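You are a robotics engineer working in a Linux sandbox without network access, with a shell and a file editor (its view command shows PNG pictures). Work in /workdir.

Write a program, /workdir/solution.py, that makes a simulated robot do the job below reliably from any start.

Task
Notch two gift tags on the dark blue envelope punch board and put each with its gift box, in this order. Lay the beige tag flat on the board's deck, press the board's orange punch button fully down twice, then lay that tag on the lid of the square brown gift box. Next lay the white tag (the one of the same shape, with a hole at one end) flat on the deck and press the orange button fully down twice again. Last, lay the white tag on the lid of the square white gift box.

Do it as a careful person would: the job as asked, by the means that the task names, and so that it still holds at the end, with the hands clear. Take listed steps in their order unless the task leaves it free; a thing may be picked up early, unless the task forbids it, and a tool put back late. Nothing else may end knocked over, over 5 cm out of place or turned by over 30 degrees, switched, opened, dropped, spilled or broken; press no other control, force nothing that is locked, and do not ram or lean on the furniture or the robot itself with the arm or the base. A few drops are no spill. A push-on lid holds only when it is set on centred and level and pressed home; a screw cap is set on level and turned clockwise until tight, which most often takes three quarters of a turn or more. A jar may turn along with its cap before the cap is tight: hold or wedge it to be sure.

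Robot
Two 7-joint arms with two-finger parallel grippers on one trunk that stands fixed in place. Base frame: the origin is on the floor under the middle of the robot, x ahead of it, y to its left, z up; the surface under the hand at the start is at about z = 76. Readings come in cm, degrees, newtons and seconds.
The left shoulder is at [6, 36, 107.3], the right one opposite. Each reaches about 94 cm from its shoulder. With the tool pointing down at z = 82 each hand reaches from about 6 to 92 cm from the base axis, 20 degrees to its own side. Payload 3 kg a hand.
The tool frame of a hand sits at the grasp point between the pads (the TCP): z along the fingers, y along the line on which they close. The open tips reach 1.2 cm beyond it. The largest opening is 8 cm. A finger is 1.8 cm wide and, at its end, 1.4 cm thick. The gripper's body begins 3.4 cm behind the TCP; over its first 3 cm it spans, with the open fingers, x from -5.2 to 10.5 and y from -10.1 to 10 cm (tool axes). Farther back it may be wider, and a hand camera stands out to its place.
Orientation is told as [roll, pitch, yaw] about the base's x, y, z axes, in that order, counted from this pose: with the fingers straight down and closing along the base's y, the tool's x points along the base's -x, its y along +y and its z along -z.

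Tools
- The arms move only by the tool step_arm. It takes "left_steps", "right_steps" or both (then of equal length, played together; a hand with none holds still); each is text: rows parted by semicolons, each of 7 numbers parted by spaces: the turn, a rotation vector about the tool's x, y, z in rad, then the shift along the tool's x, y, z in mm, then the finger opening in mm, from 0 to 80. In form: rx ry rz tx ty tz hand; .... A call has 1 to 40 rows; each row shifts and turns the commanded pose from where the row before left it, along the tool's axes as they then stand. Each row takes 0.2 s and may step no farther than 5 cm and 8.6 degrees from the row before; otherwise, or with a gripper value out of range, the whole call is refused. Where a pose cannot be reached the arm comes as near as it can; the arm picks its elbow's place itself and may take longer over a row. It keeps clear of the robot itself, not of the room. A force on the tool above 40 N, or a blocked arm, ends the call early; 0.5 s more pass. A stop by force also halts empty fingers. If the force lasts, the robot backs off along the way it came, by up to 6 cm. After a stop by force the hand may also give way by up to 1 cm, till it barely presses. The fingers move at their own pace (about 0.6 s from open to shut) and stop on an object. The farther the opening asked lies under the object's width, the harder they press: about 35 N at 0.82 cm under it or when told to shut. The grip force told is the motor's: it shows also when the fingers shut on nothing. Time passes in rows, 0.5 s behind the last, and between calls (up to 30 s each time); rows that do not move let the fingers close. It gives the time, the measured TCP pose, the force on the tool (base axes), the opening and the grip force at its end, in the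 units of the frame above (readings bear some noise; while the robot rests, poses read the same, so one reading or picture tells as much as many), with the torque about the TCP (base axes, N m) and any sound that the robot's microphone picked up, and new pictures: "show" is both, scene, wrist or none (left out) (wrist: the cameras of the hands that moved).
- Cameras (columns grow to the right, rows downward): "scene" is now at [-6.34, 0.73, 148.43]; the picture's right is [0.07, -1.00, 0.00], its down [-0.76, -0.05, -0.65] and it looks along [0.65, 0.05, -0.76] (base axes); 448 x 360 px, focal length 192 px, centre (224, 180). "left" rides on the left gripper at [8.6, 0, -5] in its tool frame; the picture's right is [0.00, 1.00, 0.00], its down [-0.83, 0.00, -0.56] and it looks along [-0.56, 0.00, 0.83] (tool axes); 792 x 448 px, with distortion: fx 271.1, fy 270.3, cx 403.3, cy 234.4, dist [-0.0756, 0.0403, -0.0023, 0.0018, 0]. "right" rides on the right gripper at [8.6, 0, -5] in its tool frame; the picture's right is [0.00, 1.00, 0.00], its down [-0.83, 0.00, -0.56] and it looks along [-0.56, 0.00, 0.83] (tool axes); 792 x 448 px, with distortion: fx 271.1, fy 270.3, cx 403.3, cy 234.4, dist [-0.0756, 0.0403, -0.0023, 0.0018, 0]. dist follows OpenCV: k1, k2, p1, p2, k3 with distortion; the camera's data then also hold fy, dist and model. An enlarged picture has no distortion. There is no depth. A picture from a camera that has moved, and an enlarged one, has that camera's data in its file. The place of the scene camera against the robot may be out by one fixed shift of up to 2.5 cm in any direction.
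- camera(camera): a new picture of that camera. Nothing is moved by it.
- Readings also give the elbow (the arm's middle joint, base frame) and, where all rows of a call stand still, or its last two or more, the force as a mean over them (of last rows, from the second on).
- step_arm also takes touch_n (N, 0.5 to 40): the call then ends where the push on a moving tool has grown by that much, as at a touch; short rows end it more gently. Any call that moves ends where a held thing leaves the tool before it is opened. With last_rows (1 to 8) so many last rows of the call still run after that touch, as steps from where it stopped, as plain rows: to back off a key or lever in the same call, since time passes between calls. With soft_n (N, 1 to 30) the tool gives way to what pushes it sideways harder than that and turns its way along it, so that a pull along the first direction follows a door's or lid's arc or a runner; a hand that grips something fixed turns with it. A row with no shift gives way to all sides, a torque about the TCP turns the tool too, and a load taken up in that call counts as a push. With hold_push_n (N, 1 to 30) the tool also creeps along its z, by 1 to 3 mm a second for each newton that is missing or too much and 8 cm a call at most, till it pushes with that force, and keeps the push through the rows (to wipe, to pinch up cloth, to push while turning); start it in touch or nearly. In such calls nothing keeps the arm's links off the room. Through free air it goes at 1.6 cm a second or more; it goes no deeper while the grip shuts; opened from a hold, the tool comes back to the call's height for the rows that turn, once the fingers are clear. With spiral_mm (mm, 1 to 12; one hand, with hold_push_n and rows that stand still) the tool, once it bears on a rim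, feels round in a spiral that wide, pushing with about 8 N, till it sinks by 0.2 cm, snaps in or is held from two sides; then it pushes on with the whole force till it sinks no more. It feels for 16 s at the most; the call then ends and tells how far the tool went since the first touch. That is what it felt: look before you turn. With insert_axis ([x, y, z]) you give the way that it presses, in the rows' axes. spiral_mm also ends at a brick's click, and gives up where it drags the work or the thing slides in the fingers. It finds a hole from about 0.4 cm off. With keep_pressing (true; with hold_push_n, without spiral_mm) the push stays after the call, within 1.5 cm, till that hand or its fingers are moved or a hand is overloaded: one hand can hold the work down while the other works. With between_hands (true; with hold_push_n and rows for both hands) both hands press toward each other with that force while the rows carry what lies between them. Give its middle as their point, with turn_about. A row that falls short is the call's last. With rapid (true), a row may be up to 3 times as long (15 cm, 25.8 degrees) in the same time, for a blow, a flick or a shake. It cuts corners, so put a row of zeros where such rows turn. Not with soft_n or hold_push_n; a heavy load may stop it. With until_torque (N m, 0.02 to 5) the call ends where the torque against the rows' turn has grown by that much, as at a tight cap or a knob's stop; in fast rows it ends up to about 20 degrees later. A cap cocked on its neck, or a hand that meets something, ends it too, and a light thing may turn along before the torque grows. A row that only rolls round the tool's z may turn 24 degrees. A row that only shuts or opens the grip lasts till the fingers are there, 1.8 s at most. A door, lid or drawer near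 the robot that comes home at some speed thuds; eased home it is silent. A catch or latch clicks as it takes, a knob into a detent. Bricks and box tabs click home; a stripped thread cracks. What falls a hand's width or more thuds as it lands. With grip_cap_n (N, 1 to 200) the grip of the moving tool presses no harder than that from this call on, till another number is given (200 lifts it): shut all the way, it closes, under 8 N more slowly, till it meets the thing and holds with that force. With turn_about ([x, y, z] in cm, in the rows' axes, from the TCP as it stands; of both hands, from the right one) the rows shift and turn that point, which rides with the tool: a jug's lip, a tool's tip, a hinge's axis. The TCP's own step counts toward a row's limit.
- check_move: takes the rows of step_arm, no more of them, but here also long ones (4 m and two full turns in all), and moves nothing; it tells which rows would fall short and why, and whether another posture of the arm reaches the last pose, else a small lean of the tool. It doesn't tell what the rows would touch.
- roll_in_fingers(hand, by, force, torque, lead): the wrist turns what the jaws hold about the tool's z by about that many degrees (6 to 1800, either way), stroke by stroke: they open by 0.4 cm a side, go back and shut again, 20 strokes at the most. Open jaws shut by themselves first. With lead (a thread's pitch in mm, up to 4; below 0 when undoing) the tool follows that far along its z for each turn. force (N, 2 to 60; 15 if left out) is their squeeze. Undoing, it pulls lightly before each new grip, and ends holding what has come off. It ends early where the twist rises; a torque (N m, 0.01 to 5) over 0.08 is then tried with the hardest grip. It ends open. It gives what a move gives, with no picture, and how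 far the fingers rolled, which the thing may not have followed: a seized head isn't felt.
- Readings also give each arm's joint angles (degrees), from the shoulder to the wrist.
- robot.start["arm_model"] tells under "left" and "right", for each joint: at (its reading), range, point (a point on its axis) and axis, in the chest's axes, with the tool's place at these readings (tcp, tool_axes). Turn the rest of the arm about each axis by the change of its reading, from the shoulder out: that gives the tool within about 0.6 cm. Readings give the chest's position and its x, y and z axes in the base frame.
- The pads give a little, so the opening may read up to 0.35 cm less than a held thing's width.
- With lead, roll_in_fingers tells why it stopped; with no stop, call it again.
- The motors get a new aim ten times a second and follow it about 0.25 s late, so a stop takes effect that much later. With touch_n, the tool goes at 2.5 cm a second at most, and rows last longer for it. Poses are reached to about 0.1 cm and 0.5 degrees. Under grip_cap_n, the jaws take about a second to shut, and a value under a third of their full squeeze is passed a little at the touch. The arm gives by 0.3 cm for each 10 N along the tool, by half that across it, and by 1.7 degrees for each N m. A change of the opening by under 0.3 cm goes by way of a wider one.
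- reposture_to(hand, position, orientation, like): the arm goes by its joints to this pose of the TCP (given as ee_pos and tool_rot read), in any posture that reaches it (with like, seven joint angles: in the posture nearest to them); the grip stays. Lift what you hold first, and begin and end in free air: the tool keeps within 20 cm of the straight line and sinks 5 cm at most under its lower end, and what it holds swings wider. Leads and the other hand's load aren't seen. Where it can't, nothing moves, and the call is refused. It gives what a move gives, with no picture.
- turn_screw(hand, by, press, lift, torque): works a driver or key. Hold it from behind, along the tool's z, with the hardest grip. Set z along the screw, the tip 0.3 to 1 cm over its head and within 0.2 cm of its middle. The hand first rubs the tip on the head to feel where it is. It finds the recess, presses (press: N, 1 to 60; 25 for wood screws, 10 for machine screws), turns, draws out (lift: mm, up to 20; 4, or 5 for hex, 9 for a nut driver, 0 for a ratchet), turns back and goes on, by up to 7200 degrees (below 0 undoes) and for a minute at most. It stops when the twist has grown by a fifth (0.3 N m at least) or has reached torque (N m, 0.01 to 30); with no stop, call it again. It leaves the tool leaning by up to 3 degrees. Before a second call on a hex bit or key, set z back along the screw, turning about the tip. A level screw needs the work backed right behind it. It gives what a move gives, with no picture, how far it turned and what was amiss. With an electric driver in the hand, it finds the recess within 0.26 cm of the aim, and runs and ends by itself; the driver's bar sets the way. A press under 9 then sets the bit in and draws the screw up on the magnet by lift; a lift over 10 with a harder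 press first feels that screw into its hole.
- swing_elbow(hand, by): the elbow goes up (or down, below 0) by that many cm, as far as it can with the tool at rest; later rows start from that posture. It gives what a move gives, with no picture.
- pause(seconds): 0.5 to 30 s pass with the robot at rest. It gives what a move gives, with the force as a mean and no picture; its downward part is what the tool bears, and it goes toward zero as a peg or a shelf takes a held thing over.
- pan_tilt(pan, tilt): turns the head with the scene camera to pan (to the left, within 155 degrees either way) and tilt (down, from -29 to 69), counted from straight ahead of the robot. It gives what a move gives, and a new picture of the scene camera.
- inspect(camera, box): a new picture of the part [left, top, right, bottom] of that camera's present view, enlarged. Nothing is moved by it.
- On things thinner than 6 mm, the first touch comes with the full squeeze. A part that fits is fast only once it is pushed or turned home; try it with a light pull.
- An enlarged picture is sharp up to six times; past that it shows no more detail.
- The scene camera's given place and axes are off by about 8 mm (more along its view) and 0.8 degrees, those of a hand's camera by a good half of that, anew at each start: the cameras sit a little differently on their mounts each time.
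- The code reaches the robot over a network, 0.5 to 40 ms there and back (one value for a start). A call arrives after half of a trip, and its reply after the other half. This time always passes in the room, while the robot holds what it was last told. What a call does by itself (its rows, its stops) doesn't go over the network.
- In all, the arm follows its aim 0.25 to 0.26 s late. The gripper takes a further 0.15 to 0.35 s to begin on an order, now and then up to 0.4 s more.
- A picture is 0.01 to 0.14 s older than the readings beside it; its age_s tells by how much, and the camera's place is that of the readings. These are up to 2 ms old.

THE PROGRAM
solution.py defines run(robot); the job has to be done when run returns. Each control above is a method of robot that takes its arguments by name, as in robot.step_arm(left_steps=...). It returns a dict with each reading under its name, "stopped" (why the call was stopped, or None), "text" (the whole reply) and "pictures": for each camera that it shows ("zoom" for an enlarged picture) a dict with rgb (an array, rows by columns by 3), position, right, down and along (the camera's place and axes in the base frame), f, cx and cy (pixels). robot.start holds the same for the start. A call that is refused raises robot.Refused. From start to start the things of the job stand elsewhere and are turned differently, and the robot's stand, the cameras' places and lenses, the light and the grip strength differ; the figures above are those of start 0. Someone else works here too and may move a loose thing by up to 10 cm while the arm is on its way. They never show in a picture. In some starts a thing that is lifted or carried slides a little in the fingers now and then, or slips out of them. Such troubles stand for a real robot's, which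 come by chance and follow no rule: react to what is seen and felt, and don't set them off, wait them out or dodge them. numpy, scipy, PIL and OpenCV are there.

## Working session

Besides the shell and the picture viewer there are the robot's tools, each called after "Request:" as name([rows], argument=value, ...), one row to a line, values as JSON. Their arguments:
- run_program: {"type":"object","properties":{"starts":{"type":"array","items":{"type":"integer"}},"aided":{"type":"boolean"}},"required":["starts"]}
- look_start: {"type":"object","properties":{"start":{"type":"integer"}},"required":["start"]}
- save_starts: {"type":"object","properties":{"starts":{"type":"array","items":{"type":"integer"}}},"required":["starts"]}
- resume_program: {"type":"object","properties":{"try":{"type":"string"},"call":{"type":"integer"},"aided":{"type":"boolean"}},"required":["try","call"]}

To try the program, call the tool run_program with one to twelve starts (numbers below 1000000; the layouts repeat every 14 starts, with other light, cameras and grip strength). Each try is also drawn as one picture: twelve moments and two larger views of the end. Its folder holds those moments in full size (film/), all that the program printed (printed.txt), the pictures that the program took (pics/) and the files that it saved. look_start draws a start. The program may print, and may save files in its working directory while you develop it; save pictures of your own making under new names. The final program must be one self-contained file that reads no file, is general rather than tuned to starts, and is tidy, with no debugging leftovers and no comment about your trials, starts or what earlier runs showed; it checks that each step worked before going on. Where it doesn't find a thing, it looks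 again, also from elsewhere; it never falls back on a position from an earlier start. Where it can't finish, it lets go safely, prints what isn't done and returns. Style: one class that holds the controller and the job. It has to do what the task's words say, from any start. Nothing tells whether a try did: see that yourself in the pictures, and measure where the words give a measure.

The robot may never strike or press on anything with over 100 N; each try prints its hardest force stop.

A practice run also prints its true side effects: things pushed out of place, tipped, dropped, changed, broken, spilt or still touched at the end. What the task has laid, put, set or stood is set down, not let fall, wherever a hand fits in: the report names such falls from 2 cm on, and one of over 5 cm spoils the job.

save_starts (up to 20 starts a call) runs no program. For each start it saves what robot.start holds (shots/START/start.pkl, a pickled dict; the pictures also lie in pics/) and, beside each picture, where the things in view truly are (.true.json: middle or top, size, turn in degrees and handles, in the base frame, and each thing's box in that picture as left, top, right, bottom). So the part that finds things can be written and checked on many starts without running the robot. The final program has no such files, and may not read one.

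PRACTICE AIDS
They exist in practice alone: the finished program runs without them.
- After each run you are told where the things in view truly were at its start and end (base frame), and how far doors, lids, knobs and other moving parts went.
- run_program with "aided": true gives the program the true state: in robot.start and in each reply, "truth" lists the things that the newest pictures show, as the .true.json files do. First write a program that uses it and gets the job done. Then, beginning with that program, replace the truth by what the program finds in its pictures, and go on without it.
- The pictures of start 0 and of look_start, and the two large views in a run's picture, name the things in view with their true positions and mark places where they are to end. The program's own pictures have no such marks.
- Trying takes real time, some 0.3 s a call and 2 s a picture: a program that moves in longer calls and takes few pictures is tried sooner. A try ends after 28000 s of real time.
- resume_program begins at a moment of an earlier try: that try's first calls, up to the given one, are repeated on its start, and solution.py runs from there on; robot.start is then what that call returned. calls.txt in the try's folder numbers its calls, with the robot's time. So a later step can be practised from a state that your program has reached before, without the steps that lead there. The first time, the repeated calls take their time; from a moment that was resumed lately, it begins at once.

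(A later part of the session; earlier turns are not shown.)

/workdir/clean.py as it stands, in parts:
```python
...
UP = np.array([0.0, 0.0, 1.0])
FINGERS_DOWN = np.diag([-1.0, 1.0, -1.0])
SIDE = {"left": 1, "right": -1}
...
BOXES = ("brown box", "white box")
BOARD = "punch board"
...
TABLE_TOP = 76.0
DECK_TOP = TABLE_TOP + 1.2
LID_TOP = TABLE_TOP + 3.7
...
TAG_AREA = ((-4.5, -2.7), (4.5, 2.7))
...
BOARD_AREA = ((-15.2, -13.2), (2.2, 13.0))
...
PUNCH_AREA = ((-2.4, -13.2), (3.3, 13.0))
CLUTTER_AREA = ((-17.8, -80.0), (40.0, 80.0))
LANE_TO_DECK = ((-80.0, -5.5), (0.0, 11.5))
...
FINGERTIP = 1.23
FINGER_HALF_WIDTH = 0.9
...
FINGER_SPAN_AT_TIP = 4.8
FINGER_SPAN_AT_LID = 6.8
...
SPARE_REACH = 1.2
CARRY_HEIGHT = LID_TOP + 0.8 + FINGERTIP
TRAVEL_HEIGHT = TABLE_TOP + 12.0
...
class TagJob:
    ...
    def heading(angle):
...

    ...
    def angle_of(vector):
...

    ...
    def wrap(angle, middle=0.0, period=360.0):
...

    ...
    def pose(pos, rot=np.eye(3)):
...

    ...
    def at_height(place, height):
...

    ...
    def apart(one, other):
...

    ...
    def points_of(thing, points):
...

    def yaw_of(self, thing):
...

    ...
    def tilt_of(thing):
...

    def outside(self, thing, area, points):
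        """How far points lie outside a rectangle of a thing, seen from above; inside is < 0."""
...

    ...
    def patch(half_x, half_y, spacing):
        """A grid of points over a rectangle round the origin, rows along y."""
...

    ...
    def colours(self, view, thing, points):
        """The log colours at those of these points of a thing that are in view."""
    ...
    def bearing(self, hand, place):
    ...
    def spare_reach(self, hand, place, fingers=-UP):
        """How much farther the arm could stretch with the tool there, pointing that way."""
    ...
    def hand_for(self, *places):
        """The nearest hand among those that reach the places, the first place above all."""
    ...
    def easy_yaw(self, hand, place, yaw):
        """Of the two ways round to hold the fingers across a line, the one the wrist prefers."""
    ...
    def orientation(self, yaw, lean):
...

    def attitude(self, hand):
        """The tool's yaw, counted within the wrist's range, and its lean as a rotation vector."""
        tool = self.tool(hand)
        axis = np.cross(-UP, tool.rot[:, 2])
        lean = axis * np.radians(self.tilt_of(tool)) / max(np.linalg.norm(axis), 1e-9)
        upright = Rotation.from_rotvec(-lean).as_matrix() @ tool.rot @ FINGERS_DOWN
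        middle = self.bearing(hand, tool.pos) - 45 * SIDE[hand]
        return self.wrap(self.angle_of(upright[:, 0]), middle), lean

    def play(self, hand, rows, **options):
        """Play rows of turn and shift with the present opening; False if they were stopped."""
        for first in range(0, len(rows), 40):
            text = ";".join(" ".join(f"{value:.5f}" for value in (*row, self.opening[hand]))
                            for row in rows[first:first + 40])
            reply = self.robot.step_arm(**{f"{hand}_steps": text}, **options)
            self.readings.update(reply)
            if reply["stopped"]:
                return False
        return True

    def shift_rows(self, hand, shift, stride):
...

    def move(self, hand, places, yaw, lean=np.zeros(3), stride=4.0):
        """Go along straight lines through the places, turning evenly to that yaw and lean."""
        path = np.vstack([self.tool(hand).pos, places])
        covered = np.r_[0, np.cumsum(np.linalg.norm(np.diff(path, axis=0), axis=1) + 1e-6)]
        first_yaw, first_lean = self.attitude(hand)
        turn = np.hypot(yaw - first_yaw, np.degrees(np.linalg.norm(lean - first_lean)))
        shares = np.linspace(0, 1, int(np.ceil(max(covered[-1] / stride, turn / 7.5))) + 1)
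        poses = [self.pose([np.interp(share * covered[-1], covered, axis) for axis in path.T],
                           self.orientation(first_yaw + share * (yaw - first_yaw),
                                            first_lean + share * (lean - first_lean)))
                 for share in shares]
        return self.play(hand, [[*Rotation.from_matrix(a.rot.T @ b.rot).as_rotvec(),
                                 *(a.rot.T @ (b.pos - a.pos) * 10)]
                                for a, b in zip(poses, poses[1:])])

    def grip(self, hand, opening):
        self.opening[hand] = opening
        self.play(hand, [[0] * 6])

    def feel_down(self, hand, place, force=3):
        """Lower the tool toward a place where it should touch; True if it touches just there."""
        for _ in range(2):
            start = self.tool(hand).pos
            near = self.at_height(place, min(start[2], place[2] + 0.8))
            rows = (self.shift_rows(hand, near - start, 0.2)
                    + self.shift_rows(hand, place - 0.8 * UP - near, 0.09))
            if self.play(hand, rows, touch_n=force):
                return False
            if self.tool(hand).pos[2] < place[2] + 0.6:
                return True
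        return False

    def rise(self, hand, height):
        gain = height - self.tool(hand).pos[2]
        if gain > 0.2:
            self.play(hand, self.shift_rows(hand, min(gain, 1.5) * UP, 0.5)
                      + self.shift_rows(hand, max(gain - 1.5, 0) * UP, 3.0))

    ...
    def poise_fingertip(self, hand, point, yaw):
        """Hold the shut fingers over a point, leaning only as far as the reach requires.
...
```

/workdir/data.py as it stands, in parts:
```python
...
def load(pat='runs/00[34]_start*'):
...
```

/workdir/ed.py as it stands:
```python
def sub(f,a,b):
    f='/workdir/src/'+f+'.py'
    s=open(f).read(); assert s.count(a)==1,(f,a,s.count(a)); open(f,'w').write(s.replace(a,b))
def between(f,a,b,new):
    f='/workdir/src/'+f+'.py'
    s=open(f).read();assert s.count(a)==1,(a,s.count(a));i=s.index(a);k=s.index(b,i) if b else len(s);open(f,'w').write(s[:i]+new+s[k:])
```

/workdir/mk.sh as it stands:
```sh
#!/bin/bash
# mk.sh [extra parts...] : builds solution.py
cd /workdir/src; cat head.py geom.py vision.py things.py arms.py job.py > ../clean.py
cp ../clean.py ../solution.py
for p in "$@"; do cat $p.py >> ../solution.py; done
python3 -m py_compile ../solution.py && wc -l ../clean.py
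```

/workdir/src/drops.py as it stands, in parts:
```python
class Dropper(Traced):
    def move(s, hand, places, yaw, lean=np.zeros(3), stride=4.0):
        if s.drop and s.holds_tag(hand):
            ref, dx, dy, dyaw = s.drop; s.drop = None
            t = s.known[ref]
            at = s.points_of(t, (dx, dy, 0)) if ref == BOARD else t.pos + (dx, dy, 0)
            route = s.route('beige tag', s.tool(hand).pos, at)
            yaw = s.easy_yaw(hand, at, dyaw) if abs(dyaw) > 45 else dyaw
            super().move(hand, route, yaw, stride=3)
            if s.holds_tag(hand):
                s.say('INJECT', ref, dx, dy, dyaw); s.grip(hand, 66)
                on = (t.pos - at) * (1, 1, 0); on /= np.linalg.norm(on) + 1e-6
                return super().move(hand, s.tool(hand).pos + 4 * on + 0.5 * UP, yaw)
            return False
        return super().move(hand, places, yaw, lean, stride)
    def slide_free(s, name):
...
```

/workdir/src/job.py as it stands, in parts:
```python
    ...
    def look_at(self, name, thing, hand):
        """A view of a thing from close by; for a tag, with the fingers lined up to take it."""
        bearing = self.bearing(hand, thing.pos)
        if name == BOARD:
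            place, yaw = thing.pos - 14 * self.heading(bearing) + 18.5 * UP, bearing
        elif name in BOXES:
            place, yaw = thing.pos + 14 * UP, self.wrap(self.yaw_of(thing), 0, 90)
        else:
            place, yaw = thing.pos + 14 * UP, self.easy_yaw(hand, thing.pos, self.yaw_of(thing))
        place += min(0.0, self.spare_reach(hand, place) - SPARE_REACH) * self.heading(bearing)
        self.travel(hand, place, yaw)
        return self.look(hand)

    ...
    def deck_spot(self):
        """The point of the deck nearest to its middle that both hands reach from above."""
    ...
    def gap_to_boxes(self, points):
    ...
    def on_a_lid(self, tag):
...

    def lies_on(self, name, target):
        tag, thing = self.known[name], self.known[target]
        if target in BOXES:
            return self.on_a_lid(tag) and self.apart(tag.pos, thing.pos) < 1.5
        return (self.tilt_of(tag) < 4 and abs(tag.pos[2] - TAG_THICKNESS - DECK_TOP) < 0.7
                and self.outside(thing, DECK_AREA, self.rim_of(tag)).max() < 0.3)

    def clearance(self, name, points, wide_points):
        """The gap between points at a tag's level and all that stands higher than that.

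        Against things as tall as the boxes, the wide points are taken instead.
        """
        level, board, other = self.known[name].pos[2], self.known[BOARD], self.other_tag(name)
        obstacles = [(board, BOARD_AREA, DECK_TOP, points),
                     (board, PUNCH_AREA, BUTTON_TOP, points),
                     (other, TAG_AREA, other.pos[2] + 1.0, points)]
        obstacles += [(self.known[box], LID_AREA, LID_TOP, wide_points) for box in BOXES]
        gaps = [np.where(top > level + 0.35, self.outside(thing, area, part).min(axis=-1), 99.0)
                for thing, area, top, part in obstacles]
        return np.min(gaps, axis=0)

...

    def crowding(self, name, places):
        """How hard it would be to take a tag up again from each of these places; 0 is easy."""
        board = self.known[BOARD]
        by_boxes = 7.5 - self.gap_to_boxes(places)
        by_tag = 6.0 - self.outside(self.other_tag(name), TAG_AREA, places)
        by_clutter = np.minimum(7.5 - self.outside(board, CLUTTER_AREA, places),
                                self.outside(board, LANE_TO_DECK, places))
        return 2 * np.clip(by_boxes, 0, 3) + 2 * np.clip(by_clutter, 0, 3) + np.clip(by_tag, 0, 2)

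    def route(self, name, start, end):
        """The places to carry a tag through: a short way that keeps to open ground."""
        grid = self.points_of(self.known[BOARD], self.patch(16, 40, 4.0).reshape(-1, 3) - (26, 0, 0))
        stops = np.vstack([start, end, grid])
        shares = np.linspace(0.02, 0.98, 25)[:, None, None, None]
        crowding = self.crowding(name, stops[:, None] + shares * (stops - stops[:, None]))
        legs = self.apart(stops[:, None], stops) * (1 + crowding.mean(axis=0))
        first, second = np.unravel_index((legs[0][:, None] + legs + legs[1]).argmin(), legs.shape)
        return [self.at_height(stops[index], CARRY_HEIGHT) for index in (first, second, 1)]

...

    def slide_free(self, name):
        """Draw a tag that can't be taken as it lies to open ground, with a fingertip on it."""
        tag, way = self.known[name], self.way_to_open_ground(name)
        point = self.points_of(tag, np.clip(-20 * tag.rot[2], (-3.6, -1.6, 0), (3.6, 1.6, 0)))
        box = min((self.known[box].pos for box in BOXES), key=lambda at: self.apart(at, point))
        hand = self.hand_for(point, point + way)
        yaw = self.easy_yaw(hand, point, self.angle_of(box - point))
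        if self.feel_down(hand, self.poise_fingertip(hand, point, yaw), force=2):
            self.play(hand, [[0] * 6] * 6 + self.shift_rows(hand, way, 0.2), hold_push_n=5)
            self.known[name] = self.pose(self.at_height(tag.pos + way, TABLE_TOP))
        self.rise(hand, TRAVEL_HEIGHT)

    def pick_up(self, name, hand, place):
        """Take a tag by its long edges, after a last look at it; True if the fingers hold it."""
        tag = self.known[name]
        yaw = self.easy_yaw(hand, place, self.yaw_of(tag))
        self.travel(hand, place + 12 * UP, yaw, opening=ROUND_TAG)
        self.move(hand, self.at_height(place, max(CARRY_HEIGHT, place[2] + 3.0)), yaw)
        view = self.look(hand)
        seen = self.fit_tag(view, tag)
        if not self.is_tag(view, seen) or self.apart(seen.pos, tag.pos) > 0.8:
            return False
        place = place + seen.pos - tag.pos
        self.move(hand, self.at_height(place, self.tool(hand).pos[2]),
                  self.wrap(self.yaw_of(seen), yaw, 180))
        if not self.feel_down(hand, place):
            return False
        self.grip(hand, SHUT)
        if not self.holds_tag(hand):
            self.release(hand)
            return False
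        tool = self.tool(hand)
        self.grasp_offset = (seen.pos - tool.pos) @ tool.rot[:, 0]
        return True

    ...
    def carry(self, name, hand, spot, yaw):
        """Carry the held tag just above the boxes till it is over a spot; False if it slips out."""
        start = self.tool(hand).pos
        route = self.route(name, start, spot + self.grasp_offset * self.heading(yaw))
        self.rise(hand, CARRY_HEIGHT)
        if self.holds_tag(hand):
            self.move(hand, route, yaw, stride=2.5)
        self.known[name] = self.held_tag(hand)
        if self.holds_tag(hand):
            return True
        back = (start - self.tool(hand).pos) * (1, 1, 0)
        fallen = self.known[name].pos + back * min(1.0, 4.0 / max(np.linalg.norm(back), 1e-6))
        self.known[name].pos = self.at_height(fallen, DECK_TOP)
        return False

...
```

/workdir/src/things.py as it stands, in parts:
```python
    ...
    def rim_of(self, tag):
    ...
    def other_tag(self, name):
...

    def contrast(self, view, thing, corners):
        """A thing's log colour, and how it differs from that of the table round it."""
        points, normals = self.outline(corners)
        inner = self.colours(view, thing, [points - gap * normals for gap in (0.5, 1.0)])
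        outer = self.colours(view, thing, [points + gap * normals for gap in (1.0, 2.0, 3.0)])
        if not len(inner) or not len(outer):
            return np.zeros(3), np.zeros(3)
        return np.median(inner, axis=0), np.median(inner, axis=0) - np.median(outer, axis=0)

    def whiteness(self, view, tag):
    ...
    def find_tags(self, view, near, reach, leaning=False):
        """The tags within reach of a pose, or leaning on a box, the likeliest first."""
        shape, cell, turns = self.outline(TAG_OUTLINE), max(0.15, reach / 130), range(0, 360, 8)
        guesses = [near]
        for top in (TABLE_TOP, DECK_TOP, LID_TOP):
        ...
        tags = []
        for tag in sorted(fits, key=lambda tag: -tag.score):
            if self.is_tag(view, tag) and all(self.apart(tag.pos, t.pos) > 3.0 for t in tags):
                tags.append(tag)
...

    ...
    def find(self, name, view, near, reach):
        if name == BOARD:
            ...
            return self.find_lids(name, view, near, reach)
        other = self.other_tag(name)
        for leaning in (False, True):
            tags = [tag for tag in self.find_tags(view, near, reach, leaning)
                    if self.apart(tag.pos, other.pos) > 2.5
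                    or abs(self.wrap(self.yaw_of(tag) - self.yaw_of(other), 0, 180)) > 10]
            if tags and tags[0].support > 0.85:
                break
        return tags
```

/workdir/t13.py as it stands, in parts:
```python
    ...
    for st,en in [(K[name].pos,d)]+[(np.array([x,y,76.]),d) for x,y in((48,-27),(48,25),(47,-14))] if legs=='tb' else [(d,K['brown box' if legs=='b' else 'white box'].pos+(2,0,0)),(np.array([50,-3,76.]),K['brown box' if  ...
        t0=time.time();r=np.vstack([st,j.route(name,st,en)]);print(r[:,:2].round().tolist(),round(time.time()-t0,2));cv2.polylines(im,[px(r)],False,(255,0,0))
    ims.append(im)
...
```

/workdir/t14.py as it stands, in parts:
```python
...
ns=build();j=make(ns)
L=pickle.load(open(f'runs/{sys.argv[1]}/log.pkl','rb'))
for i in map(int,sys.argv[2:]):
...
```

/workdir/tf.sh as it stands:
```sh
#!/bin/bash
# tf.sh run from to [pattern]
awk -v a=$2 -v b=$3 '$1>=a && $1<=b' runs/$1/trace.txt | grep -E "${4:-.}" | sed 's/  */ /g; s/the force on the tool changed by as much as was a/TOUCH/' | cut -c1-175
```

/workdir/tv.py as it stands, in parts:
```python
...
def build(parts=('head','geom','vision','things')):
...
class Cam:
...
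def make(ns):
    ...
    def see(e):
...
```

View /workdir/v/a.png

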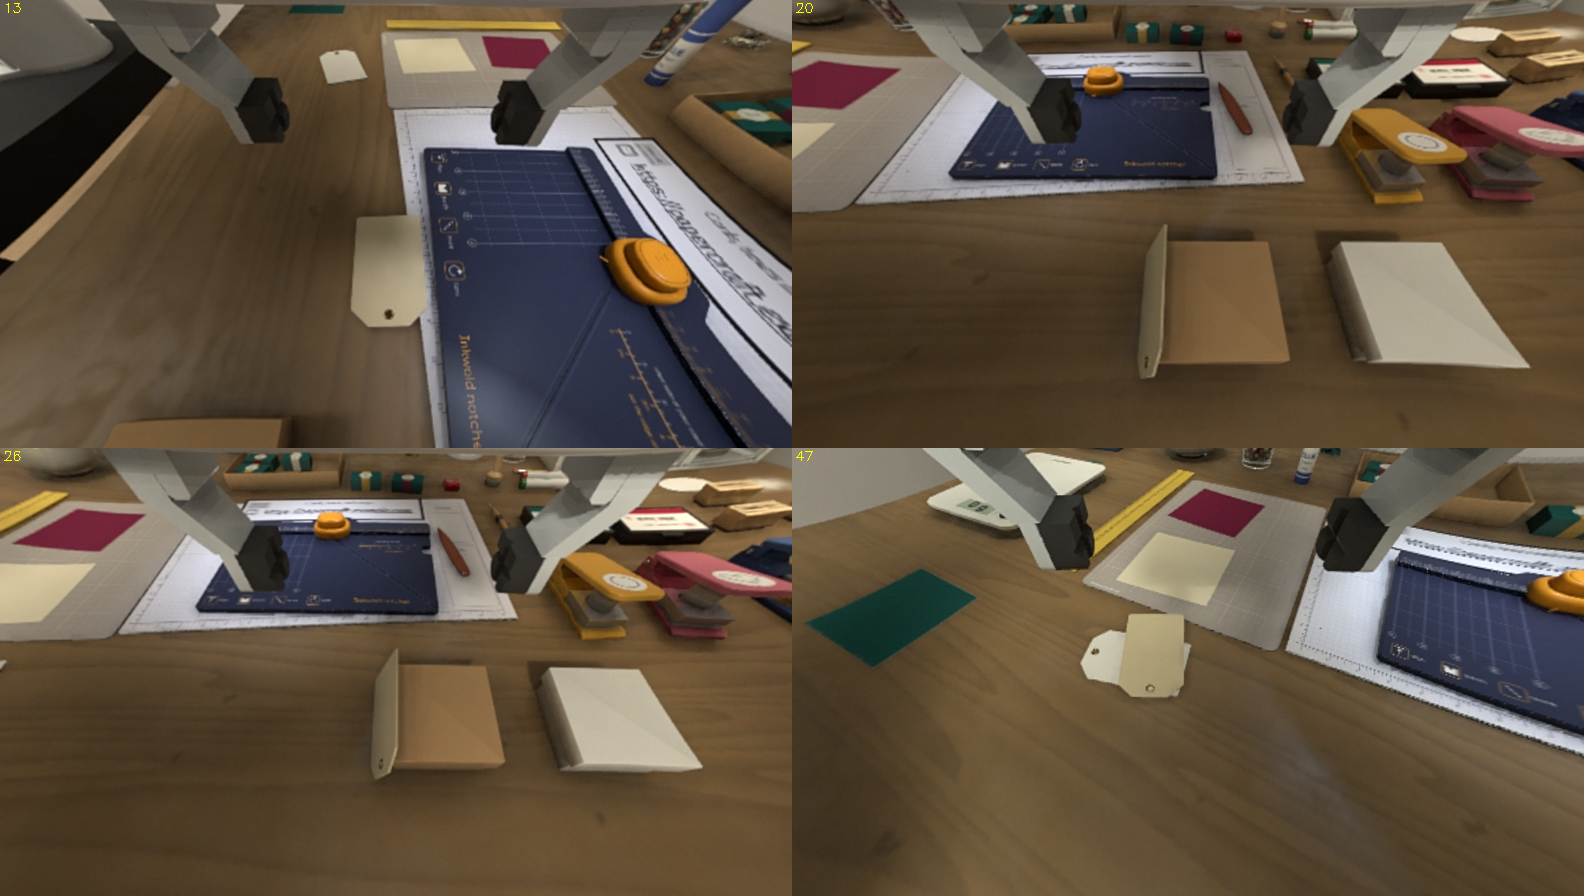

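```bash
cd /workdir && python3 - <<'E'
from ed import *
sub('things','''    def contrast(self''','''    def coincide(self, tag, other):
        turn = self.wrap(self.yaw_of(tag) - self.yaw_of(other), 0, 180)
        return self.apart(tag.pos, other.pos) < 2.5 and abs(turn) < 20

    def contrast(self''')
sub('things','all(self.apart(tag.pos, t.pos) > 3.0 for t in tags)','not any(self.coincide(tag, other) for other in tags)')
between('things','        other = self.other_tag(name)\n',None,'''        for leaning in (False, True):
            tags = [tag for tag in self.find_tags(view, near, reach, leaning)
                    if not self.coincide(tag, self.other_tag(name))]
            if tags and tags[0].support > 0.85:
                break
        return tags

''')
# arms
between('arms','    def attitude(','    def play(','''    def middle_yaw(self, hand, place):
        """The yaw in the middle of the wrist's range."""
        return self.bearing(hand, place) - 45 * SIDE[hand]

    def attitude(self, hand):
        """The tool's yaw, counted within the wrist's range, and its lean as a rotation vector."""
        tool = self.tool(hand)
        axis = np.cross(-UP, tool.rot[:, 2])
        lean = axis * np.radians(self.tilt_of(tool)) / max(np.linalg.norm(axis), 1e-9)
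        upright = Rotation.from_rotvec(-lean).as_matrix() @ tool.rot @ FINGERS_DOWN
        return self.wrap(self.angle_of(upright[:, 0]), self.middle_yaw(hand, tool.pos)), lean

''')
between('arms','    def move(','    def grip(','''    def move(self, hand, places, yaw, lean=np.zeros(3), stride=4.0, turn_within=1.0):
        """Go straight through the places, turning to that yaw and lean within a share of the way."""
        path = np.vstack([self.tool(hand).pos, places])
        covered = np.r_[0, np.cumsum(np.linalg.norm(np.diff(path, axis=0), axis=1) + 1e-6)]
        first_yaw, first_lean = self.attitude(hand)
        turn = np.hypot(yaw - first_yaw, np.degrees(np.linalg.norm(lean - first_lean)))
        count = int(np.ceil(max(covered[-1] / stride, turn / (7.5 * turn_within))))
        poses = []
        for share in np.linspace(0, 1, count + 1):
            turned = min(1.0, share / turn_within)
            poses.append(self.pose([np.interp(share * covered[-1], covered, axis) for axis in path.T],
                                   self.orientation(first_yaw + turned * (yaw - first_yaw),
                                                    first_lean + turned * (lean - first_lean))))
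        return self.play(hand, [[*Rotation.from_matrix(a.rot.T @ b.rot).as_rotvec(),
                                 *(a.rot.T @ (b.pos - a.pos) * 10)]
                                for a, b in zip(poses, poses[1:])])

''')
between('arms','    def feel_down(','    def rise(','''    def feel_down(self, hand, place, force=3, slack=0.6):
        """Lower the tool toward a place; True if it touches there, or at most slack higher."""
        for _ in range(2):
            start = self.tool(hand).pos
            near = self.at_height(place, min(start[2], place[2] + slack + 0.2))
            rows = (self.shift_rows(hand, near - start, 0.2)
                    + self.shift_rows(hand, place - 0.8 * UP - near, 0.09))
            if self.play(hand, rows, touch_n=force):
                return False
            if self.tool(hand).pos[2] < place[2] + slack:
                return True
        return False

''')
# job
sub('job','''            place, yaw = thing.pos + 14 * UP, self.easy_yaw(hand, thing.pos, self.yaw_of(thing))
''','''            place = thing.pos + self.at_height(8 * thing.rot[:, 2], 14)
            yaw = self.easy_yaw(hand, thing.pos, self.yaw_of(thing))
''')
sub('job','''    def lies_on(''','''    def ground_under(self, tag):
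        if self.on_a_lid(tag):
            return LID_TOP
        return DECK_TOP if self.outside(self.known[BOARD], BOARD_AREA, tag.pos) < 0 else TABLE_TOP

    def lies_on(''')
between('job','    def clearance(','    def crowding(','''    def clearance(self, tag, points, wide_points):
        """The gap between points at a tag's level and the board and boxes where they are higher.

        Against the boxes, the wide points are taken instead.
        """
        board = self.known[BOARD]
        gaps = [self.outside(board, PUNCH_AREA, points), self.gap_to_boxes(wide_points)]
        if self.ground_under(tag) < DECK_TOP or self.tilt_of(tag) > 4:
            gaps.append(self.outside(board, BOARD_AREA, points))
        return np.min([gap.min(axis=-1) for gap in gaps], axis=0)

    def finger_clearance(self, name, places):
        """The room that the opened fingers have beside a tag if they come down at these places."""
        tag, other = self.known[name], self.other_tag(name)
        corners = self.patch(1, 1, 0.25).reshape(-1, 3)
        tips, fingers = (places[..., None, :] + corners * (FINGER_HALF_WIDTH, span, 0)
                         @ self.turned(self.yaw_of(tag)).T
                         for span in (FINGER_SPAN_AT_TIP, FINGER_SPAN_AT_LID))
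        return np.minimum(self.clearance(tag, tips, fingers),
                          self.outside(other, TAG_AREA, tips).min(axis=-1))

    def grasp_place(self, name, hand):
        """Where to take a tag, as near to its middle as there is room; None if there is none."""
        tag = self.known[name]
        free = (self.tilt_of(tag) < 4 and self.gap_to_boxes(self.rim_of(tag)).min() > 0.2
                and self.spare_reach(hand, tag.pos) > 0.3 * SPARE_REACH)
        for along in (0.0, -0.8, 0.8, -1.6, 1.6):
            place = self.at_height(self.points_of(tag, (along, 0, 0)),
                                   self.ground_under(tag) + FINGERTIP)
            if self.on_a_lid(tag) or free and self.finger_clearance(name, place) > 0.15:
                return place
        return None

    def way_to_open_ground(self, name):
        """The shortest slide that leaves a tag flat and free, pushing nothing on its way."""
        tag, board = self.known[name], self.known[BOARD]
        if self.ground_under(tag) == DECK_TOP and self.tilt_of(tag) < 4:
            return (self.deck_spot() - tag.pos) * (1, 1, 0)
        rim, ways = self.rim_of(tag), self.patch(12, 12, 1.0).reshape(-1, 3)
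        ways = ways[np.linalg.norm(ways, axis=1) > 2.5]
        passing = [rim + share * ways[:, None] for share in np.linspace(0.1, 1, 10)]
        gaps = np.array([self.clearance(tag, points, points) for points in passing])
        pushes = np.maximum(min(self.clearance(tag, rim, rim), 0.8) - gaps, 0).max(axis=0)
        room = np.min([gaps[-1], self.finger_clearance(name, tag.pos + ways),
                       -self.outside(board, OPEN_GROUND, passing[-1]).max(axis=-1)], axis=0)
        cost = np.linalg.norm(ways, axis=1) + 30 * pushes + 5 * np.maximum(2.5 - room, 0)
        return ways[cost.argmin()]

''')
sub('job','''        by_clutter = np.minimum(7.5 - self.outside(board, CLUTTER_AREA, places),''','''        by_clutter = np.minimum(7.5 + self.outside(board, OPEN_GROUND, places),''')
sub('head','CLUTTER_AREA = ((-17.8, -80.0), (40.0, 80.0))','OPEN_GROUND = ((-48.0, -60.0), (-17.8, 45.0))')
between('job','    def slide_free(','    def pick_up(','''    def slide_free(self, name):
        """Draw a tag that can't be taken as it lies to open ground, with a fingertip on it.

        A tilted tag is drawn by its foot, so that it bears little on what it leans against.
        """
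        tag, way = self.known[name], self.way_to_open_ground(name)
        if self.tilt_of(tag) > 4:
            downhill = -tag.rot[2] * (1, 1, 0)
            point = self.points_of(tag, downhill / np.abs(downhill / (4.4, 2.6, 1)).max())
            point, facing = self.at_height(point, TABLE_TOP), -tag.rot[:, 2]
        else:
            point = self.at_height(tag.pos, self.ground_under(tag))
            facing = min((self.known[box].pos - point for box in BOXES), key=np.linalg.norm)
        hand = self.hand_for(point, point + way)
        middle = self.middle_yaw(hand, point)
        yaw = middle + np.clip(self.wrap(self.angle_of(facing) - middle), -150, 150)
        slack = 1.2 + 2.0 * np.sin(np.radians(self.tilt_of(tag)))
        if self.feel_down(hand, self.poise_fingertip(hand, point, yaw), 2, slack):
            self.play(hand, [[0] * 6] * 4 + self.shift_rows(hand, way, 0.2), hold_push_n=4)
            self.known[name] = self.pose(self.at_height(tag.pos + way, TABLE_TOP))
        self.rise(hand, TRAVEL_HEIGHT)

''')
sub('job','''        place = place + seen.pos - tag.pos
''','''        place = place + (seen.pos - tag.pos) * (1, 1, 0)
''')
sub('job','''    def route(self, name, start, end):
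        """The places to carry a tag through: a short way that keeps to open ground."""
''','''    def route(self, name, start, end, yaw):
        """The places to carry a tag through: over open ground, and onto a box end first."""
        if self.apart(start, end) < 5.0:
            return [self.at_height(end, CARRY_HEIGHT)]
        entry = end - 12.0 * self.heading(yaw) * (self.gap_to_boxes(end) < 0)
''')
sub('job','stops = np.vstack([start, end, grid])','stops = np.vstack([start, entry, grid])')
sub('job','''        return [self.at_height(stops[index], CARRY_HEIGHT) for index in (first, second, 1)]''','''        return [self.at_height(place, CARRY_HEIGHT) for place in (*stops[[first, second]], entry, end)]''')
sub('job','self.grasp_offset * self.heading(yaw))\n        self.rise','self.grasp_offset * self.heading(yaw), yaw)\n        self.rise')
sub('job','self.move(hand, route, yaw, stride=2.5)','self.move(hand, route, yaw, stride=3.0, turn_within=0.8)')
sub('drops',"stride=4.0):","stride=4.0, turn_within=1.0):")
sub('drops',"s.tool(hand).pos, at)","s.tool(hand).pos, at, 0)")
sub('drops',"yaw, lean, stride)","yaw, lean, stride, turn_within)")
E
sed -i 's/j.route(name,st,en)/j.route(name,st,en,0)/' t13.py; python3 t13.py
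cat > src/cases.py <<'E'
W, B, O = 'white box', 'brown box', 'white tag'
CASES = {0: [(W, -5.5, 0, 0), (W, -7.5, 0, 0), (W, -4.3, 0.5, 10), (B, -6.5, 0, -15)],
         4: [(BOARD, -16.5, 1, 90), (BOARD, -18.5, 1, 90), (O, 2, 1, 30), (B, -4.9, 1, 0)]}
E
./mk.sh debug ids cases drops debug_run
```

```text
[[66.0, 3.0], [66.0, 3.0], [66.0, 3.0], [76.0, -0.0], [76.0, -0.0]] 1.05
[[48.0, -27.0], [48.0, -5.0], [52.0, -1.0], [76.0, -0.0], [76.0, -0.0]] 0.84
[[48.0, 25.0], [56.0, 15.0], [72.0, 3.0], [76.0, -0.0], [76.0, -0.0]] 0.87
[[47.0, -14.0], [48.0, -5.0], [52.0, -1.0], [76.0, -0.0], [76.0, -0.0]] 0.79
[[76.0, -0.0], [53.0, -2.0], [45.0, -5.0], [50.0, -14.0], [62.0, -14.0]] 0.66
[[50.0, -3.0], [45.0, -5.0], [49.0, -13.0], [50.0, -14.0], [62.0, -14.0]] 0.77
[[76.0, -0.0], [45.0, -2.0], [49.0, -26.0], [50.0, -27.0], [62.0, -27.0]] 0.82
[[50.0, -3.0], [45.0, -2.0], [49.0, -26.0], [50.0, -27.0], [62.0, -27.0]] 0.75
992 ../clean.py
```

View /workdir/v/a.png

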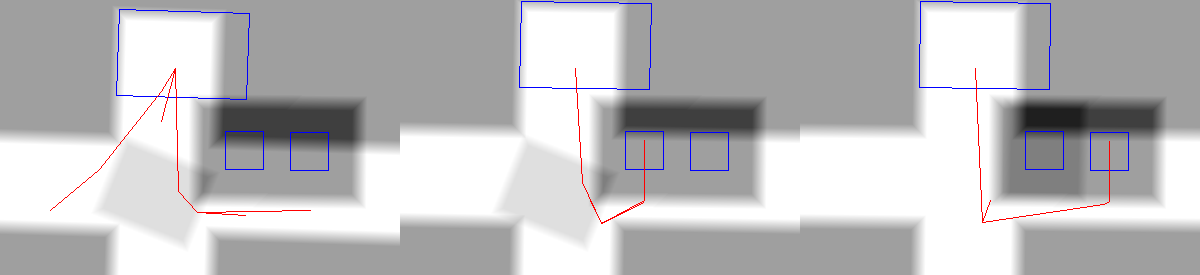

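Request:
run_program(starts=[0,4], aided=true)

```text
start 0: the program ran to its end; ended at 200 s after 64 calls; force stops 0; side effects: gift tag doesn't lie flat; picture: runs/009_start0/film.png
truly, at the start (base frame, cm): chipboard tag middle [54.1, 9.9, 76.1], turned 116.0 degrees; punch board deck top [74.0, 0.3, 77.2], turned -90.0 degrees; orange punch button middle [82.5, -1.7, 79.1], slid to -0.0 (shut 0.0, open 0.8); brown gift box lid top [55.0, -14.0, 79.7], turned -90.0 degrees; chipboard tag middle [55.1, 22.4, 76.1], turned -168.0 degrees; white gift box lid top [55.0, -27.0, 79.7], turned -90.0 degrees; card square middle [70.4, 33.5, 76.3]; gift box lid middle [55.0, -27.0, 78.9], turned -90.0 degrees; gift box middle [55.0, -27.0, 77.7], turned -90.0 degrees; craft mat middle [78.1, 31.5, 76.1], turned -86.0 degrees; gift box lid middle [55.0, -14.0, 78.9], turned -90.0 degrees; circle punch lever middle [69.7, -32.6, 80.2], turned to -0.0 degrees (shut 0.0, open 7.0); gift box middle [55.0, -14.0, 77.7], turned -90.0 degrees; ruler middle [79.0, 45.5, 76.1], turned 2.0 degrees; card square middle [84.4, 35.1, 76.3]; kitchen scale tare button middle [66.8, 57.9, 77.9], slid to -0.0 (shut 0.0, open 0.2)
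truly, at the end (base frame, cm): chipboard tag middle [48.9, -27.1, 78.3], turned -1.0 degrees; punch board deck top [74.0, 0.3, 77.2], turned -90.0 degrees; orange punch button middle [82.5, -1.7, 79.1], slid to -0.0 (shut 0.0, open 0.8); brown gift box lid top [55.0, -14.0, 79.7], turned -90.0 degrees; chipboard tag middle [55.1, 22.4, 76.1], turned -168.0 degrees; white gift box lid top [55.4, -27.4, 79.7], turned -90.0 degrees; gift box lid middle [55.4, -27.4, 78.9], turned -90.0 degrees; gift box middle [55.3, -27.3, 77.7], turned -90.0 degrees; card square middle [50.0, 55.0, 76.0]; gift box lid middle [55.0, -14.0, 78.9], turned -90.0 degrees; gift box middle [55.0, -14.0, 77.7], turned -90.0 degrees; circle punch lever middle [69.7, -32.6, 80.2], turned to -0.0 degrees (shut 0.0, open 7.0); heart punch lever middle [70.4, -43.5, 80.3], turned to -0.0 degrees (shut 0.0, open 7.0); card square middle [70.4, 33.5, 76.3]; circle punch middle [70.3, -32.5, 77.5], turned -86.0 degrees; heart punch middle [70.8, -43.5, 77.5], turned -95.0 degrees
truly, parts that move: orange punch button slides from 0 (shut) to 8 (open) mm: -0 at the start, -0 to -0 on the way, -0 at the end; circle punch lever turns from 0 (shut) to 7 (open) degrees: -0 at the start, -0 to -0 on the way, -0 at the end; kitchen scale tare button slides from 0 (shut) to 2 (open) mm: -0 at the start, -0 to -0 on the way, -0 at the end; heart punch lever turns from 0 (shut) to 7 (open) degrees: -0 at the start, -0 to -0 on the way, -0 at the end; flower embosser lever turns from 0 (shut) to 7 (open) degrees: -0 at the start, -0 to -0 on the way, -0 at the end
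('white box', -5.5, 0, 0) slides fail looks 4 16 170s [([49.1, -26.9, 78.5], 0.0, 32)] ['46 no-sight_lid', '62 slide_free', '95 slide_free', '121 slide_free', '162 slide_free']
t 200.1 looks 16 []

start 4: the program ran to its end; ended at 498 s after 202 calls; force stops 0; side effects: gift tag doesn't lie flat; picture: runs/009_start4/film.png
truly, at the start (base frame, cm): chipboard tag middle [40.4, 7.8, 76.1], turned 140.0 degrees; punch board deck top [69.0, 0.3, 77.2], turned -90.0 degrees; orange punch button middle [77.5, -1.7, 79.1], slid to -0.0 (shut 0.0, open 0.8); brown gift box lid top [50.0, -14.0, 79.7], turned -90.0 degrees; chipboard tag middle [53.2, 12.6, 76.1], turned -97.0 degrees; white gift box lid top [50.0, -27.0, 79.7], turned -90.0 degrees; circle punch lever middle [64.7, -32.6, 80.2], turned to -0.0 degrees (shut 0.0, open 7.0); gift box lid middle [50.0, -27.0, 78.9], turned -90.0 degrees; circle punch middle [65.4, -32.5, 77.5], turned -86.0 degrees; heart punch lever middle [65.4, -43.4, 80.3], turned to -0.0 degrees (shut 0.0, open 7.0); gift box middle [50.0, -27.0, 77.7], turned -90.0 degrees; heart punch middle [65.9, -43.5, 77.5], turned -95.0 degrees; gift box lid middle [50.0, -14.0, 78.9], turned -90.0 degrees; gift box middle [50.0, -14.0, 77.7], turned -90.0 degrees; scoring tool middle [74.7, -17.9, 76.7], turned 13.0 degrees; flower embosser lever middle [66.3, -55.1, 80.8], turned to -0.0 degrees (shut 0.0, open 7.0)
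truly, at the end (base frame, cm): chipboard tag middle [43.1, -12.6, 78.2], turned 173.0 degrees; punch board deck top [69.0, 0.3, 77.2], turned -90.0 degrees; orange punch button middle [77.5, -1.7, 79.1], slid to -0.0 (shut 0.0, open 0.8); brown gift box lid top [50.1, -14.0, 79.7], turned -90.0 degrees; chipboard tag middle [46.6, -0.4, 76.1], turned -62.0 degrees; white gift box lid top [50.0, -27.0, 79.7], turned -90.0 degrees; gift box lid middle [50.0, -27.0, 78.9], turned -90.0 degrees; gift box middle [50.0, -27.0, 77.7], turned -90.0 degrees; card square middle [45.0, 55.0, 76.0]; circle punch lever middle [64.7, -32.6, 80.2], turned to -0.0 degrees (shut 0.0, open 7.0); gift box lid middle [50.1, -14.0, 78.9], turned -90.0 degrees; heart punch lever middle [65.4, -43.4, 80.3], turned to -0.0 degrees (shut 0.0, open 7.0); gift box middle [50.0, -14.0, 77.7], turned -90.0 degrees; card square middle [65.4, 33.6, 76.3]; circle punch middle [65.4, -32.5, 77.5], turned -86.0 degrees; heart punch middle [65.9, -43.5, 77.5], turned -95.0 degrees
truly, parts that move: orange punch button slides from 0 (shut) to 8 (open) mm: -0 at the start, -0 to -0 on the way, -0 at the end; circle punch lever turns from 0 (shut) to 7 (open) degrees: -0 at the start, -0 to -0 on the way, -0 at the end; heart punch lever turns from 0 (shut) to 7 (open) degrees: -0 at the start, -0 to -0 on the way, -0 at the end; flower embosser lever turns from 0 (shut) to 7 (open) degrees: -0 at the start, -0 to -0 on the way, -0 at the end; kitchen scale tare button slides from 0 (shut) to 2 (open) mm: -0 at the start, -0 to -0 on the way, -0 at the end
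('punch board', -16.5, 1, 90) ok looks 4 11 98s [([61.1, -0.9, 76.9], 90.0, 17)] ['48 no-set_down', '56 slide_free']
('punch board', -18.5, 1, 90) ok looks 11 18 94s [([59.0, -0.8, 76.3], 90.0, 5)] ['140 no-set_down', '147 slide_free']
('white tag', 2, 1, 30) ok looks 18 25 120s [] ['235 no-set_down', '252 slide_free']
('brown box', -4.9, 1, 0) the brown box was not found looks 25 46 165s [([44.2, -13.0, 78.5], 177.0, 33)] ['357 no-sight_lid', '360 no-find', '405 no-sight_lid', '409  the held thing left the tool; t', '409 no-set_down', '440 no-sight_lid', '460 no-find', '462 no-find', '466 no-find', '474 no-find', '479 no-find', '483 no-find', '486 no-find', '490 no-find', '496 no-find']
t 498.5 looks 46 []
```

```bash
cd /workdir; ./tf.sh 009_start0 46 165 "LOOK|touch_n|hold_push|=> way|=> find"; echo;  ./tf.sh 009_start4 356 466 "LOOK|touch_n|hold_push|=> |pick_up|sight|left the"
```

```text
 48.8 LOOK 6 [([49.1, -26.9, 78.5], 0.0, 32), ([55.1, 22.4, 76.1], -168.0, 0)]
 48.8 => find [<[ 49.03 -26.78 78.5 ] y0 t33 sup0.90 see1.00 eye0.56>]
 61.8 LOOK 7 [([49.1, -26.9, 78.5], 0.0, 32), ([55.1, 22.4, 76.1], -168.0, 0)]
 61.8 => find [<[ 48.99 -26.89 78.65] y-0 t29 sup0.83 see1.00 eye0.46>]
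 61.8 => way_to_open_ground [-5. 0. 0.]
 81.8 . r 47 [45.32, -26.82, 77.96] [-0.1, -0.2, -1.2] F [0.2, -0.3, 1.1] w 0.0 {'touch_n': 2} TOUCH 
 88.1 . r 29 [40.33, -26.77, 77.22] [0.0, -0.3, -1.1] F [2.7, -1.7, 6.9] w 0.0 {'hold_push_n': 4} 
 91.5 LOOK 8 [([49.1, -26.9, 78.5], 0.0, 32), ([55.1, 22.4, 76.1], -168.0, 0)]
 91.5 => find [<[ 48.96 -26.89 78.6 ] y-0 t29 sup0.91 see1.00 eye0.55>]
 95.3 LOOK 9 [([49.1, -26.9, 78.5], 0.0, 32), ([55.1, 22.4, 76.1], -168.0, 0)]
 95.3 => find [<[ 49. -26.91 78.5 ] y-0 t29 sup0.85 see1.00 eye0.42>]
 95.3 => way_to_open_ground [-5. 0. 0.]
 108.3 . r 47 [45.2, -27.0, 77.91] [-0.1, -0.2, 0.6] F [-0.5, -0.3, 0.5] w 0.0 {'touch_n': 2} TOUCH 
 114.6 . r 29 [40.24, -27.06, 77.24] [0.0, -0.3, 0.6] F [3.2, -0.1, 3.1] w 0.0 {'hold_push_n': 4} 
 117.5 LOOK 10 [([49.1, -27.0, 78.4], -1.0, 31), ([55.1, 22.4, 76.1], -168.0, 0)]
 117.5 => find [<[ 48.95 -26.98 78.55] y-1 t29 sup0.93 see1.00 eye0.51>]
 121.1 LOOK 11 [([49.1, -27.0, 78.4], -1.0, 31), ([55.1, 22.4, 76.1], -168.0, 0)]
 121.1 => find [<[ 48.92 -26.97 78.46] y-1 t28 sup0.84 see1.00 eye0.41>]
 121.1 => way_to_open_ground [-5. 0. 0.]
 141.7 . r 46 [45.12, -26.8, 77.88] [-0.1, -0.1, -1.8] F [-0.5, 0.0, 0.3] w 0.0 {'touch_n': 2} TOUCH 
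 148.0 . r 29 [40.24, -26.88, 77.24] [0.0, -0.2, -1.8] F [4.9, -1.2, 5.5] w 0.0 {'hold_push_n': 4} 
 152.3 LOOK 12 [([49.0, -27.0, 78.4], 0.0, 31), ([55.1, 22.4, 76.1], -168.0, 0)]
 152.3 => find [<[ 48.85 -27. 78.5 ] y-1 t29 sup0.91 see1.00 eye0.56>]
 162.4 LOOK 13 [([49.0, -27.0, 78.4], 0.0, 31), ([55.1, 22.4, 76.1], -168.0, 0)]
 162.4 => find [<[ 48.91 -26.96 78.44] y-0 t29 sup0.85 see1.00 eye0.40>]
 162.4 => way_to_open_ground [-5. 0. 0.]

 357.4 => sight_lid False
 357.4 => deliver False
 360.4 LOOK 27 [([44.2, -13.0, 78.5], 177.0, 33), ([42.1, 12.8, 76.1], -97.0, 0)]
 360.4 => find []
 373.4 LOOK 28 [([44.2, -13.0, 78.5], 177.0, 33), ([42.1, 12.8, 76.1], -97.0, 0)]
 373.4 => find [<[41.84 12.16 76.74] y-96 t0 sup0.96 see1.00 eye0.24>]
 379.7 LOOK 29 [([44.2, -13.0, 78.5], 177.0, 33), ([42.1, 12.8, 76.1], -97.0, 0)]
 379.7 => find [<[42.14 12.69 76.22] y-97 t0 sup0.98 see1.00 eye0.81>]
 379.7 => grasp_place [42.14 12.69 77.23]
 379.7 pick_up beige tag left [42.14 12.69 77.23]
 389.5 LOOK 30 [([44.2, -13.0, 78.5], 177.0, 33), ([42.1, 12.8, 76.1], -97.0, 0)]
 397.1 . l 37 [42.16, 12.83, 77.27] [-0.2, 0.0, -96.1] F [-0.1, -0.2, -0.2] w 6.6 {'touch_n': 3} TOUCH 
 398.8 => pick_up True
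 398.8 sight_lid beige tag left brown box
 404.9 LOOK 31 [([43.3, -12.6, 78.2], 171.0, 28), ([52.2, -14.1, 80.7], 0.0, 1)]
 404.9 => sight_lid False
 408.6 . l 17 [46.27, 0.64, 81.71] [0.5, -0.5, -65.8] F [-1.2, 0.3, 0.3] w 0.0 the held thing left the tool; the commanded pose 
 408.6 => set_down False
 415.2 LOOK 32 [([43.2, -12.6, 78.2], 173.0, 27), ([46.4, -0.5, 76.1], -62.0, 0)]
 415.2 => find [<[ 50.13 -14.03 79.67] y0 t0 sup0.77 see1.00>]
 415.2 => deliver False
 419.6 LOOK 33 [([43.2, -12.6, 78.2], 173.0, 27), ([46.4, -0.5, 76.1], -62.0, 0)]
 419.6 => find [<[46.41 -0.63 76.23] y-62 t0 sup0.97 see1.00 eye0.69>, <[ 43.26 -12.6 78.17] y173 t27 sup0.98 see0.95 eye0.83>]
 419.6 => grasp_place [46.41 -0.63 77.23]
 419.6 pick_up beige tag right [46.41 -0.63 77.23]
 424.5 LOOK 34 [([43.2, -12.6, 78.2], 173.0, 27), ([46.4, -0.5, 76.1], -62.0, 0)]
 432.1 . r 37 [46.46, -0.56, 77.25] [-0.3, 0.2, 118.4] F [0.1, -0.4, 0.3] w 6.6 {'touch_n': 3} TOUCH 
 433.7 => pick_up True
 433.7 sight_lid beige tag right brown box
 440.4 LOOK 35 [([43.1, -12.6, 78.2], 173.0, 27), ([52.3, -14.1, 80.5], -180.0, 0)]
 440.4 => sight_lid False
 452.6 . r 37 [46.58, -0.49, 77.24] [0.0, -0.3, 118.0] F [0.2, 0.0, 1.1] w 5.32 {'touch_n': 3} TOUCH 
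 456.0 => set_down True
 459.7 LOOK 36 [([43.1, -12.6, 78.2], 173.0, 27), ([46.6, -0.4, 76.1], -62.0, 0)]
 459.7 => find []
 461.7 LOOK 37 [([43.1, -12.6, 78.2], 173.0, 27), ([46.6, -0.4, 76.1], -62.0, 0)]
 461.7 => find []
 465.8 LOOK 38 [([43.1, -12.6, 78.2], 173.0, 27), ([46.6, -0.4, 76.1], -62.0, 0)]
 465.8 => find []
```

```bash
cd /workdir && cat > t15.py <<'E'
from tv import *
from scipy.spatial.transform import Rotation
ns=build();out=[]
for d in sorted(glob.glob('runs/00[3-9]*')):
    try:L=pickle.load(open(d+'/log.pkl','rb'))
    except: continue
    j=make(ns)
    for i,e in enumerate(L):
        if 'pic' not in e: continue
        TT=[t for t in e['truth'] if t['name']=='chipboard tag']
        if 'cal' in e: j.camera_error=dict(e['cal'])
        if len(TT)<2 and i>1: continue
        v=j.see(e)
        for k,T in enumerate(TT if len(TT)==2 else []):
            t=j.pose(np.array(T['centre'])+(0,0,.1),j.turned(T['yaw']))
            if j.apart(t.pos,v.tool.pos)>30: continue
            if k==1 and j.apart(t.pos,np.array(TT[0]['centre']))<5: continue
            if T['tilt']>45: continue
            inner=j.colours(v,t,j.patch(2,1.5,.5))
            if len(inner)<50: continue
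            c=np.median(inner,0)
            g=j.pose(j.at_height(t.pos,76));R=[]
            for rad in (8,14):
                a=j.colours(v,g,j.patch(rad,rad,.5));red=a[:,0]-a[:,2]
                w=a[(red>0.3)&(red<1.1)&(a[:,1]<np.percentile(a[:,1],90))]
                R.append(np.median(w,0) if len(w)>30 else np.full(3,np.nan))
            out.append((d,i,e['hand'],k,T['centre'][2],T['tilt'],c,R[0],R[1],j.whiteness(v,t),j.apart(t.pos,v.tool.pos)))
pickle.dump(out,open('col.pkl','wb'));print(len(out))
E
python3 t15.py; cat > t16.py <<'E'
import pickle,numpy as np
np.set_printoptions(precision=2,suppress=True,linewidth=200)
O=pickle.load(open('col.pkl','rb'))
F={'raw':lambda o:o[6][2]-o[6][0],'w8':lambda o:(o[6]-o[7])[2]-(o[6]-o[7])[0],'w14':lambda o:(o[6]-o[8])[2]-(o[6]-o[8])[0],'bg8':lambda o:(o[6]-o[7])[2]-(o[6]-o[7])[1],'old':lambda o:o[9]}
for n,f in F.items():
    print(n)
    for lab,sel in (('table',lambda o:o[4]<76.5),('deck',lambda o:77.1<o[4]<77.5 and o[5]<3),('lid',lambda o:o[4]>79.5),('tilt',lambda o:o[5]>3)):
        print('  ',lab,*[(k,len(x),np.nanpercentile(x,[0,5,50,95,100])) for k in (0,1) if len(x:=[f(o) for o in O if o[3]==k and sel(o)])])
E
python3 t16.py
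```

```text
868
raw
   table (0, 163, array([-0.5 , -0.44, -0.37, -0.26, -0.2 ])) (1, 151, array([-0.3 , -0.28, -0.18, -0.03,  0.02]))
   deck (0, 109, array([-0.37, -0.32, -0.16, -0.05,  0.04])) (1, 67, array([-0.19, -0.13,  0.01,  0.12,  0.21]))
   lid (0, 173, array([-0.49, -0.46, -0.38, -0.31, -0.2 ])) (1, 70, array([-0.26, -0.24, -0.17, -0.11, -0.01]))
   tilt (0, 74, array([-0.4 , -0.4 , -0.39, -0.26, -0.18])) (1, 19, array([-0.27, -0.26, -0.23, -0.13, -0.12]))
w8
   table (0, 163, array([0.05, 0.09, 0.18, 0.28, 0.34])) (1, 151, array([0.25, 0.29, 0.38, 0.43, 0.49]))
   deck (0, 109, array([0.02, 0.04, 0.25, 0.34, 0.39])) (1, 67, array([0.25, 0.3 , 0.45, 0.52, 0.53]))
   lid (0, 173, array([0.  , 0.05, 0.21, 0.24, 0.27])) (1, 70, array([0.15, 0.27, 0.4 , 0.43, 0.48]))
   tilt (0, 74, array([0.14, 0.17, 0.22, 0.25, 0.3 ])) (1, 19, array([0.36, 0.37, 0.38, 0.41, 0.41]))
w14
   table (0, 163, array([0.04, 0.11, 0.19, 0.3 , 0.37])) (1, 151, array([0.26, 0.3 , 0.39, 0.45, 0.53]))
   deck (0, 109, array([0.12, 0.15, 0.31, 0.41, 0.44])) (1, 67, array([0.31, 0.35, 0.5 , 0.58, 0.61]))
   lid (0, 173, array([0.07, 0.12, 0.19, 0.24, 0.26])) (1, 70, array([0.29, 0.32, 0.4 , 0.44, 0.45]))
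   tilt (0, 74, array([0.12, 0.18, 0.23, 0.25, 0.31])) (1, 19, array([0.26, 0.33, 0.38, 0.43, 0.45]))
bg8
   table (0, 163, array([-0.02,  0.02,  0.08,  0.14,  0.19])) (1, 151, array([0.13, 0.16, 0.22, 0.26, 0.31]))
   deck (0, 109, array([0.01, 0.02, 0.12, 0.18, 0.22])) (1, 67, array([0.14, 0.18, 0.26, 0.31, 0.33]))
   lid (0, 173, array([-0.02,  0.03,  0.1 ,  0.12,  0.13])) (1, 70, array([0.1 , 0.14, 0.24, 0.26, 0.33]))
   tilt (0, 74, array([0.04, 0.06, 0.1 , 0.12, 0.16])) (1, 19, array([0.2 , 0.21, 0.22, 0.24, 0.25]))
old
   table (0, 163, array([0.25, 0.53, 0.82, 0.96, 0.99])) (1, 151, array([0.89, 1.01, 1.28, 1.43, 1.47]))
   deck (0, 109, array([-0.13, -0.02,  0.23,  0.38,  0.6 ])) (1, 67, array([0.19, 0.48, 0.67, 0.81, 1.03]))
   lid (0, 173, array([-0.02,  0.2 ,  0.67,  1.05,  1.35])) (1, 70, array([0.46, 0.64, 0.96, 1.42, 1.63]))
   tilt (0, 74, array([0.21, 0.36, 1.03, 1.1 , 1.11])) (1, 19, array([0.31, 0.58, 0.96, 1.19, 1.19]))
```

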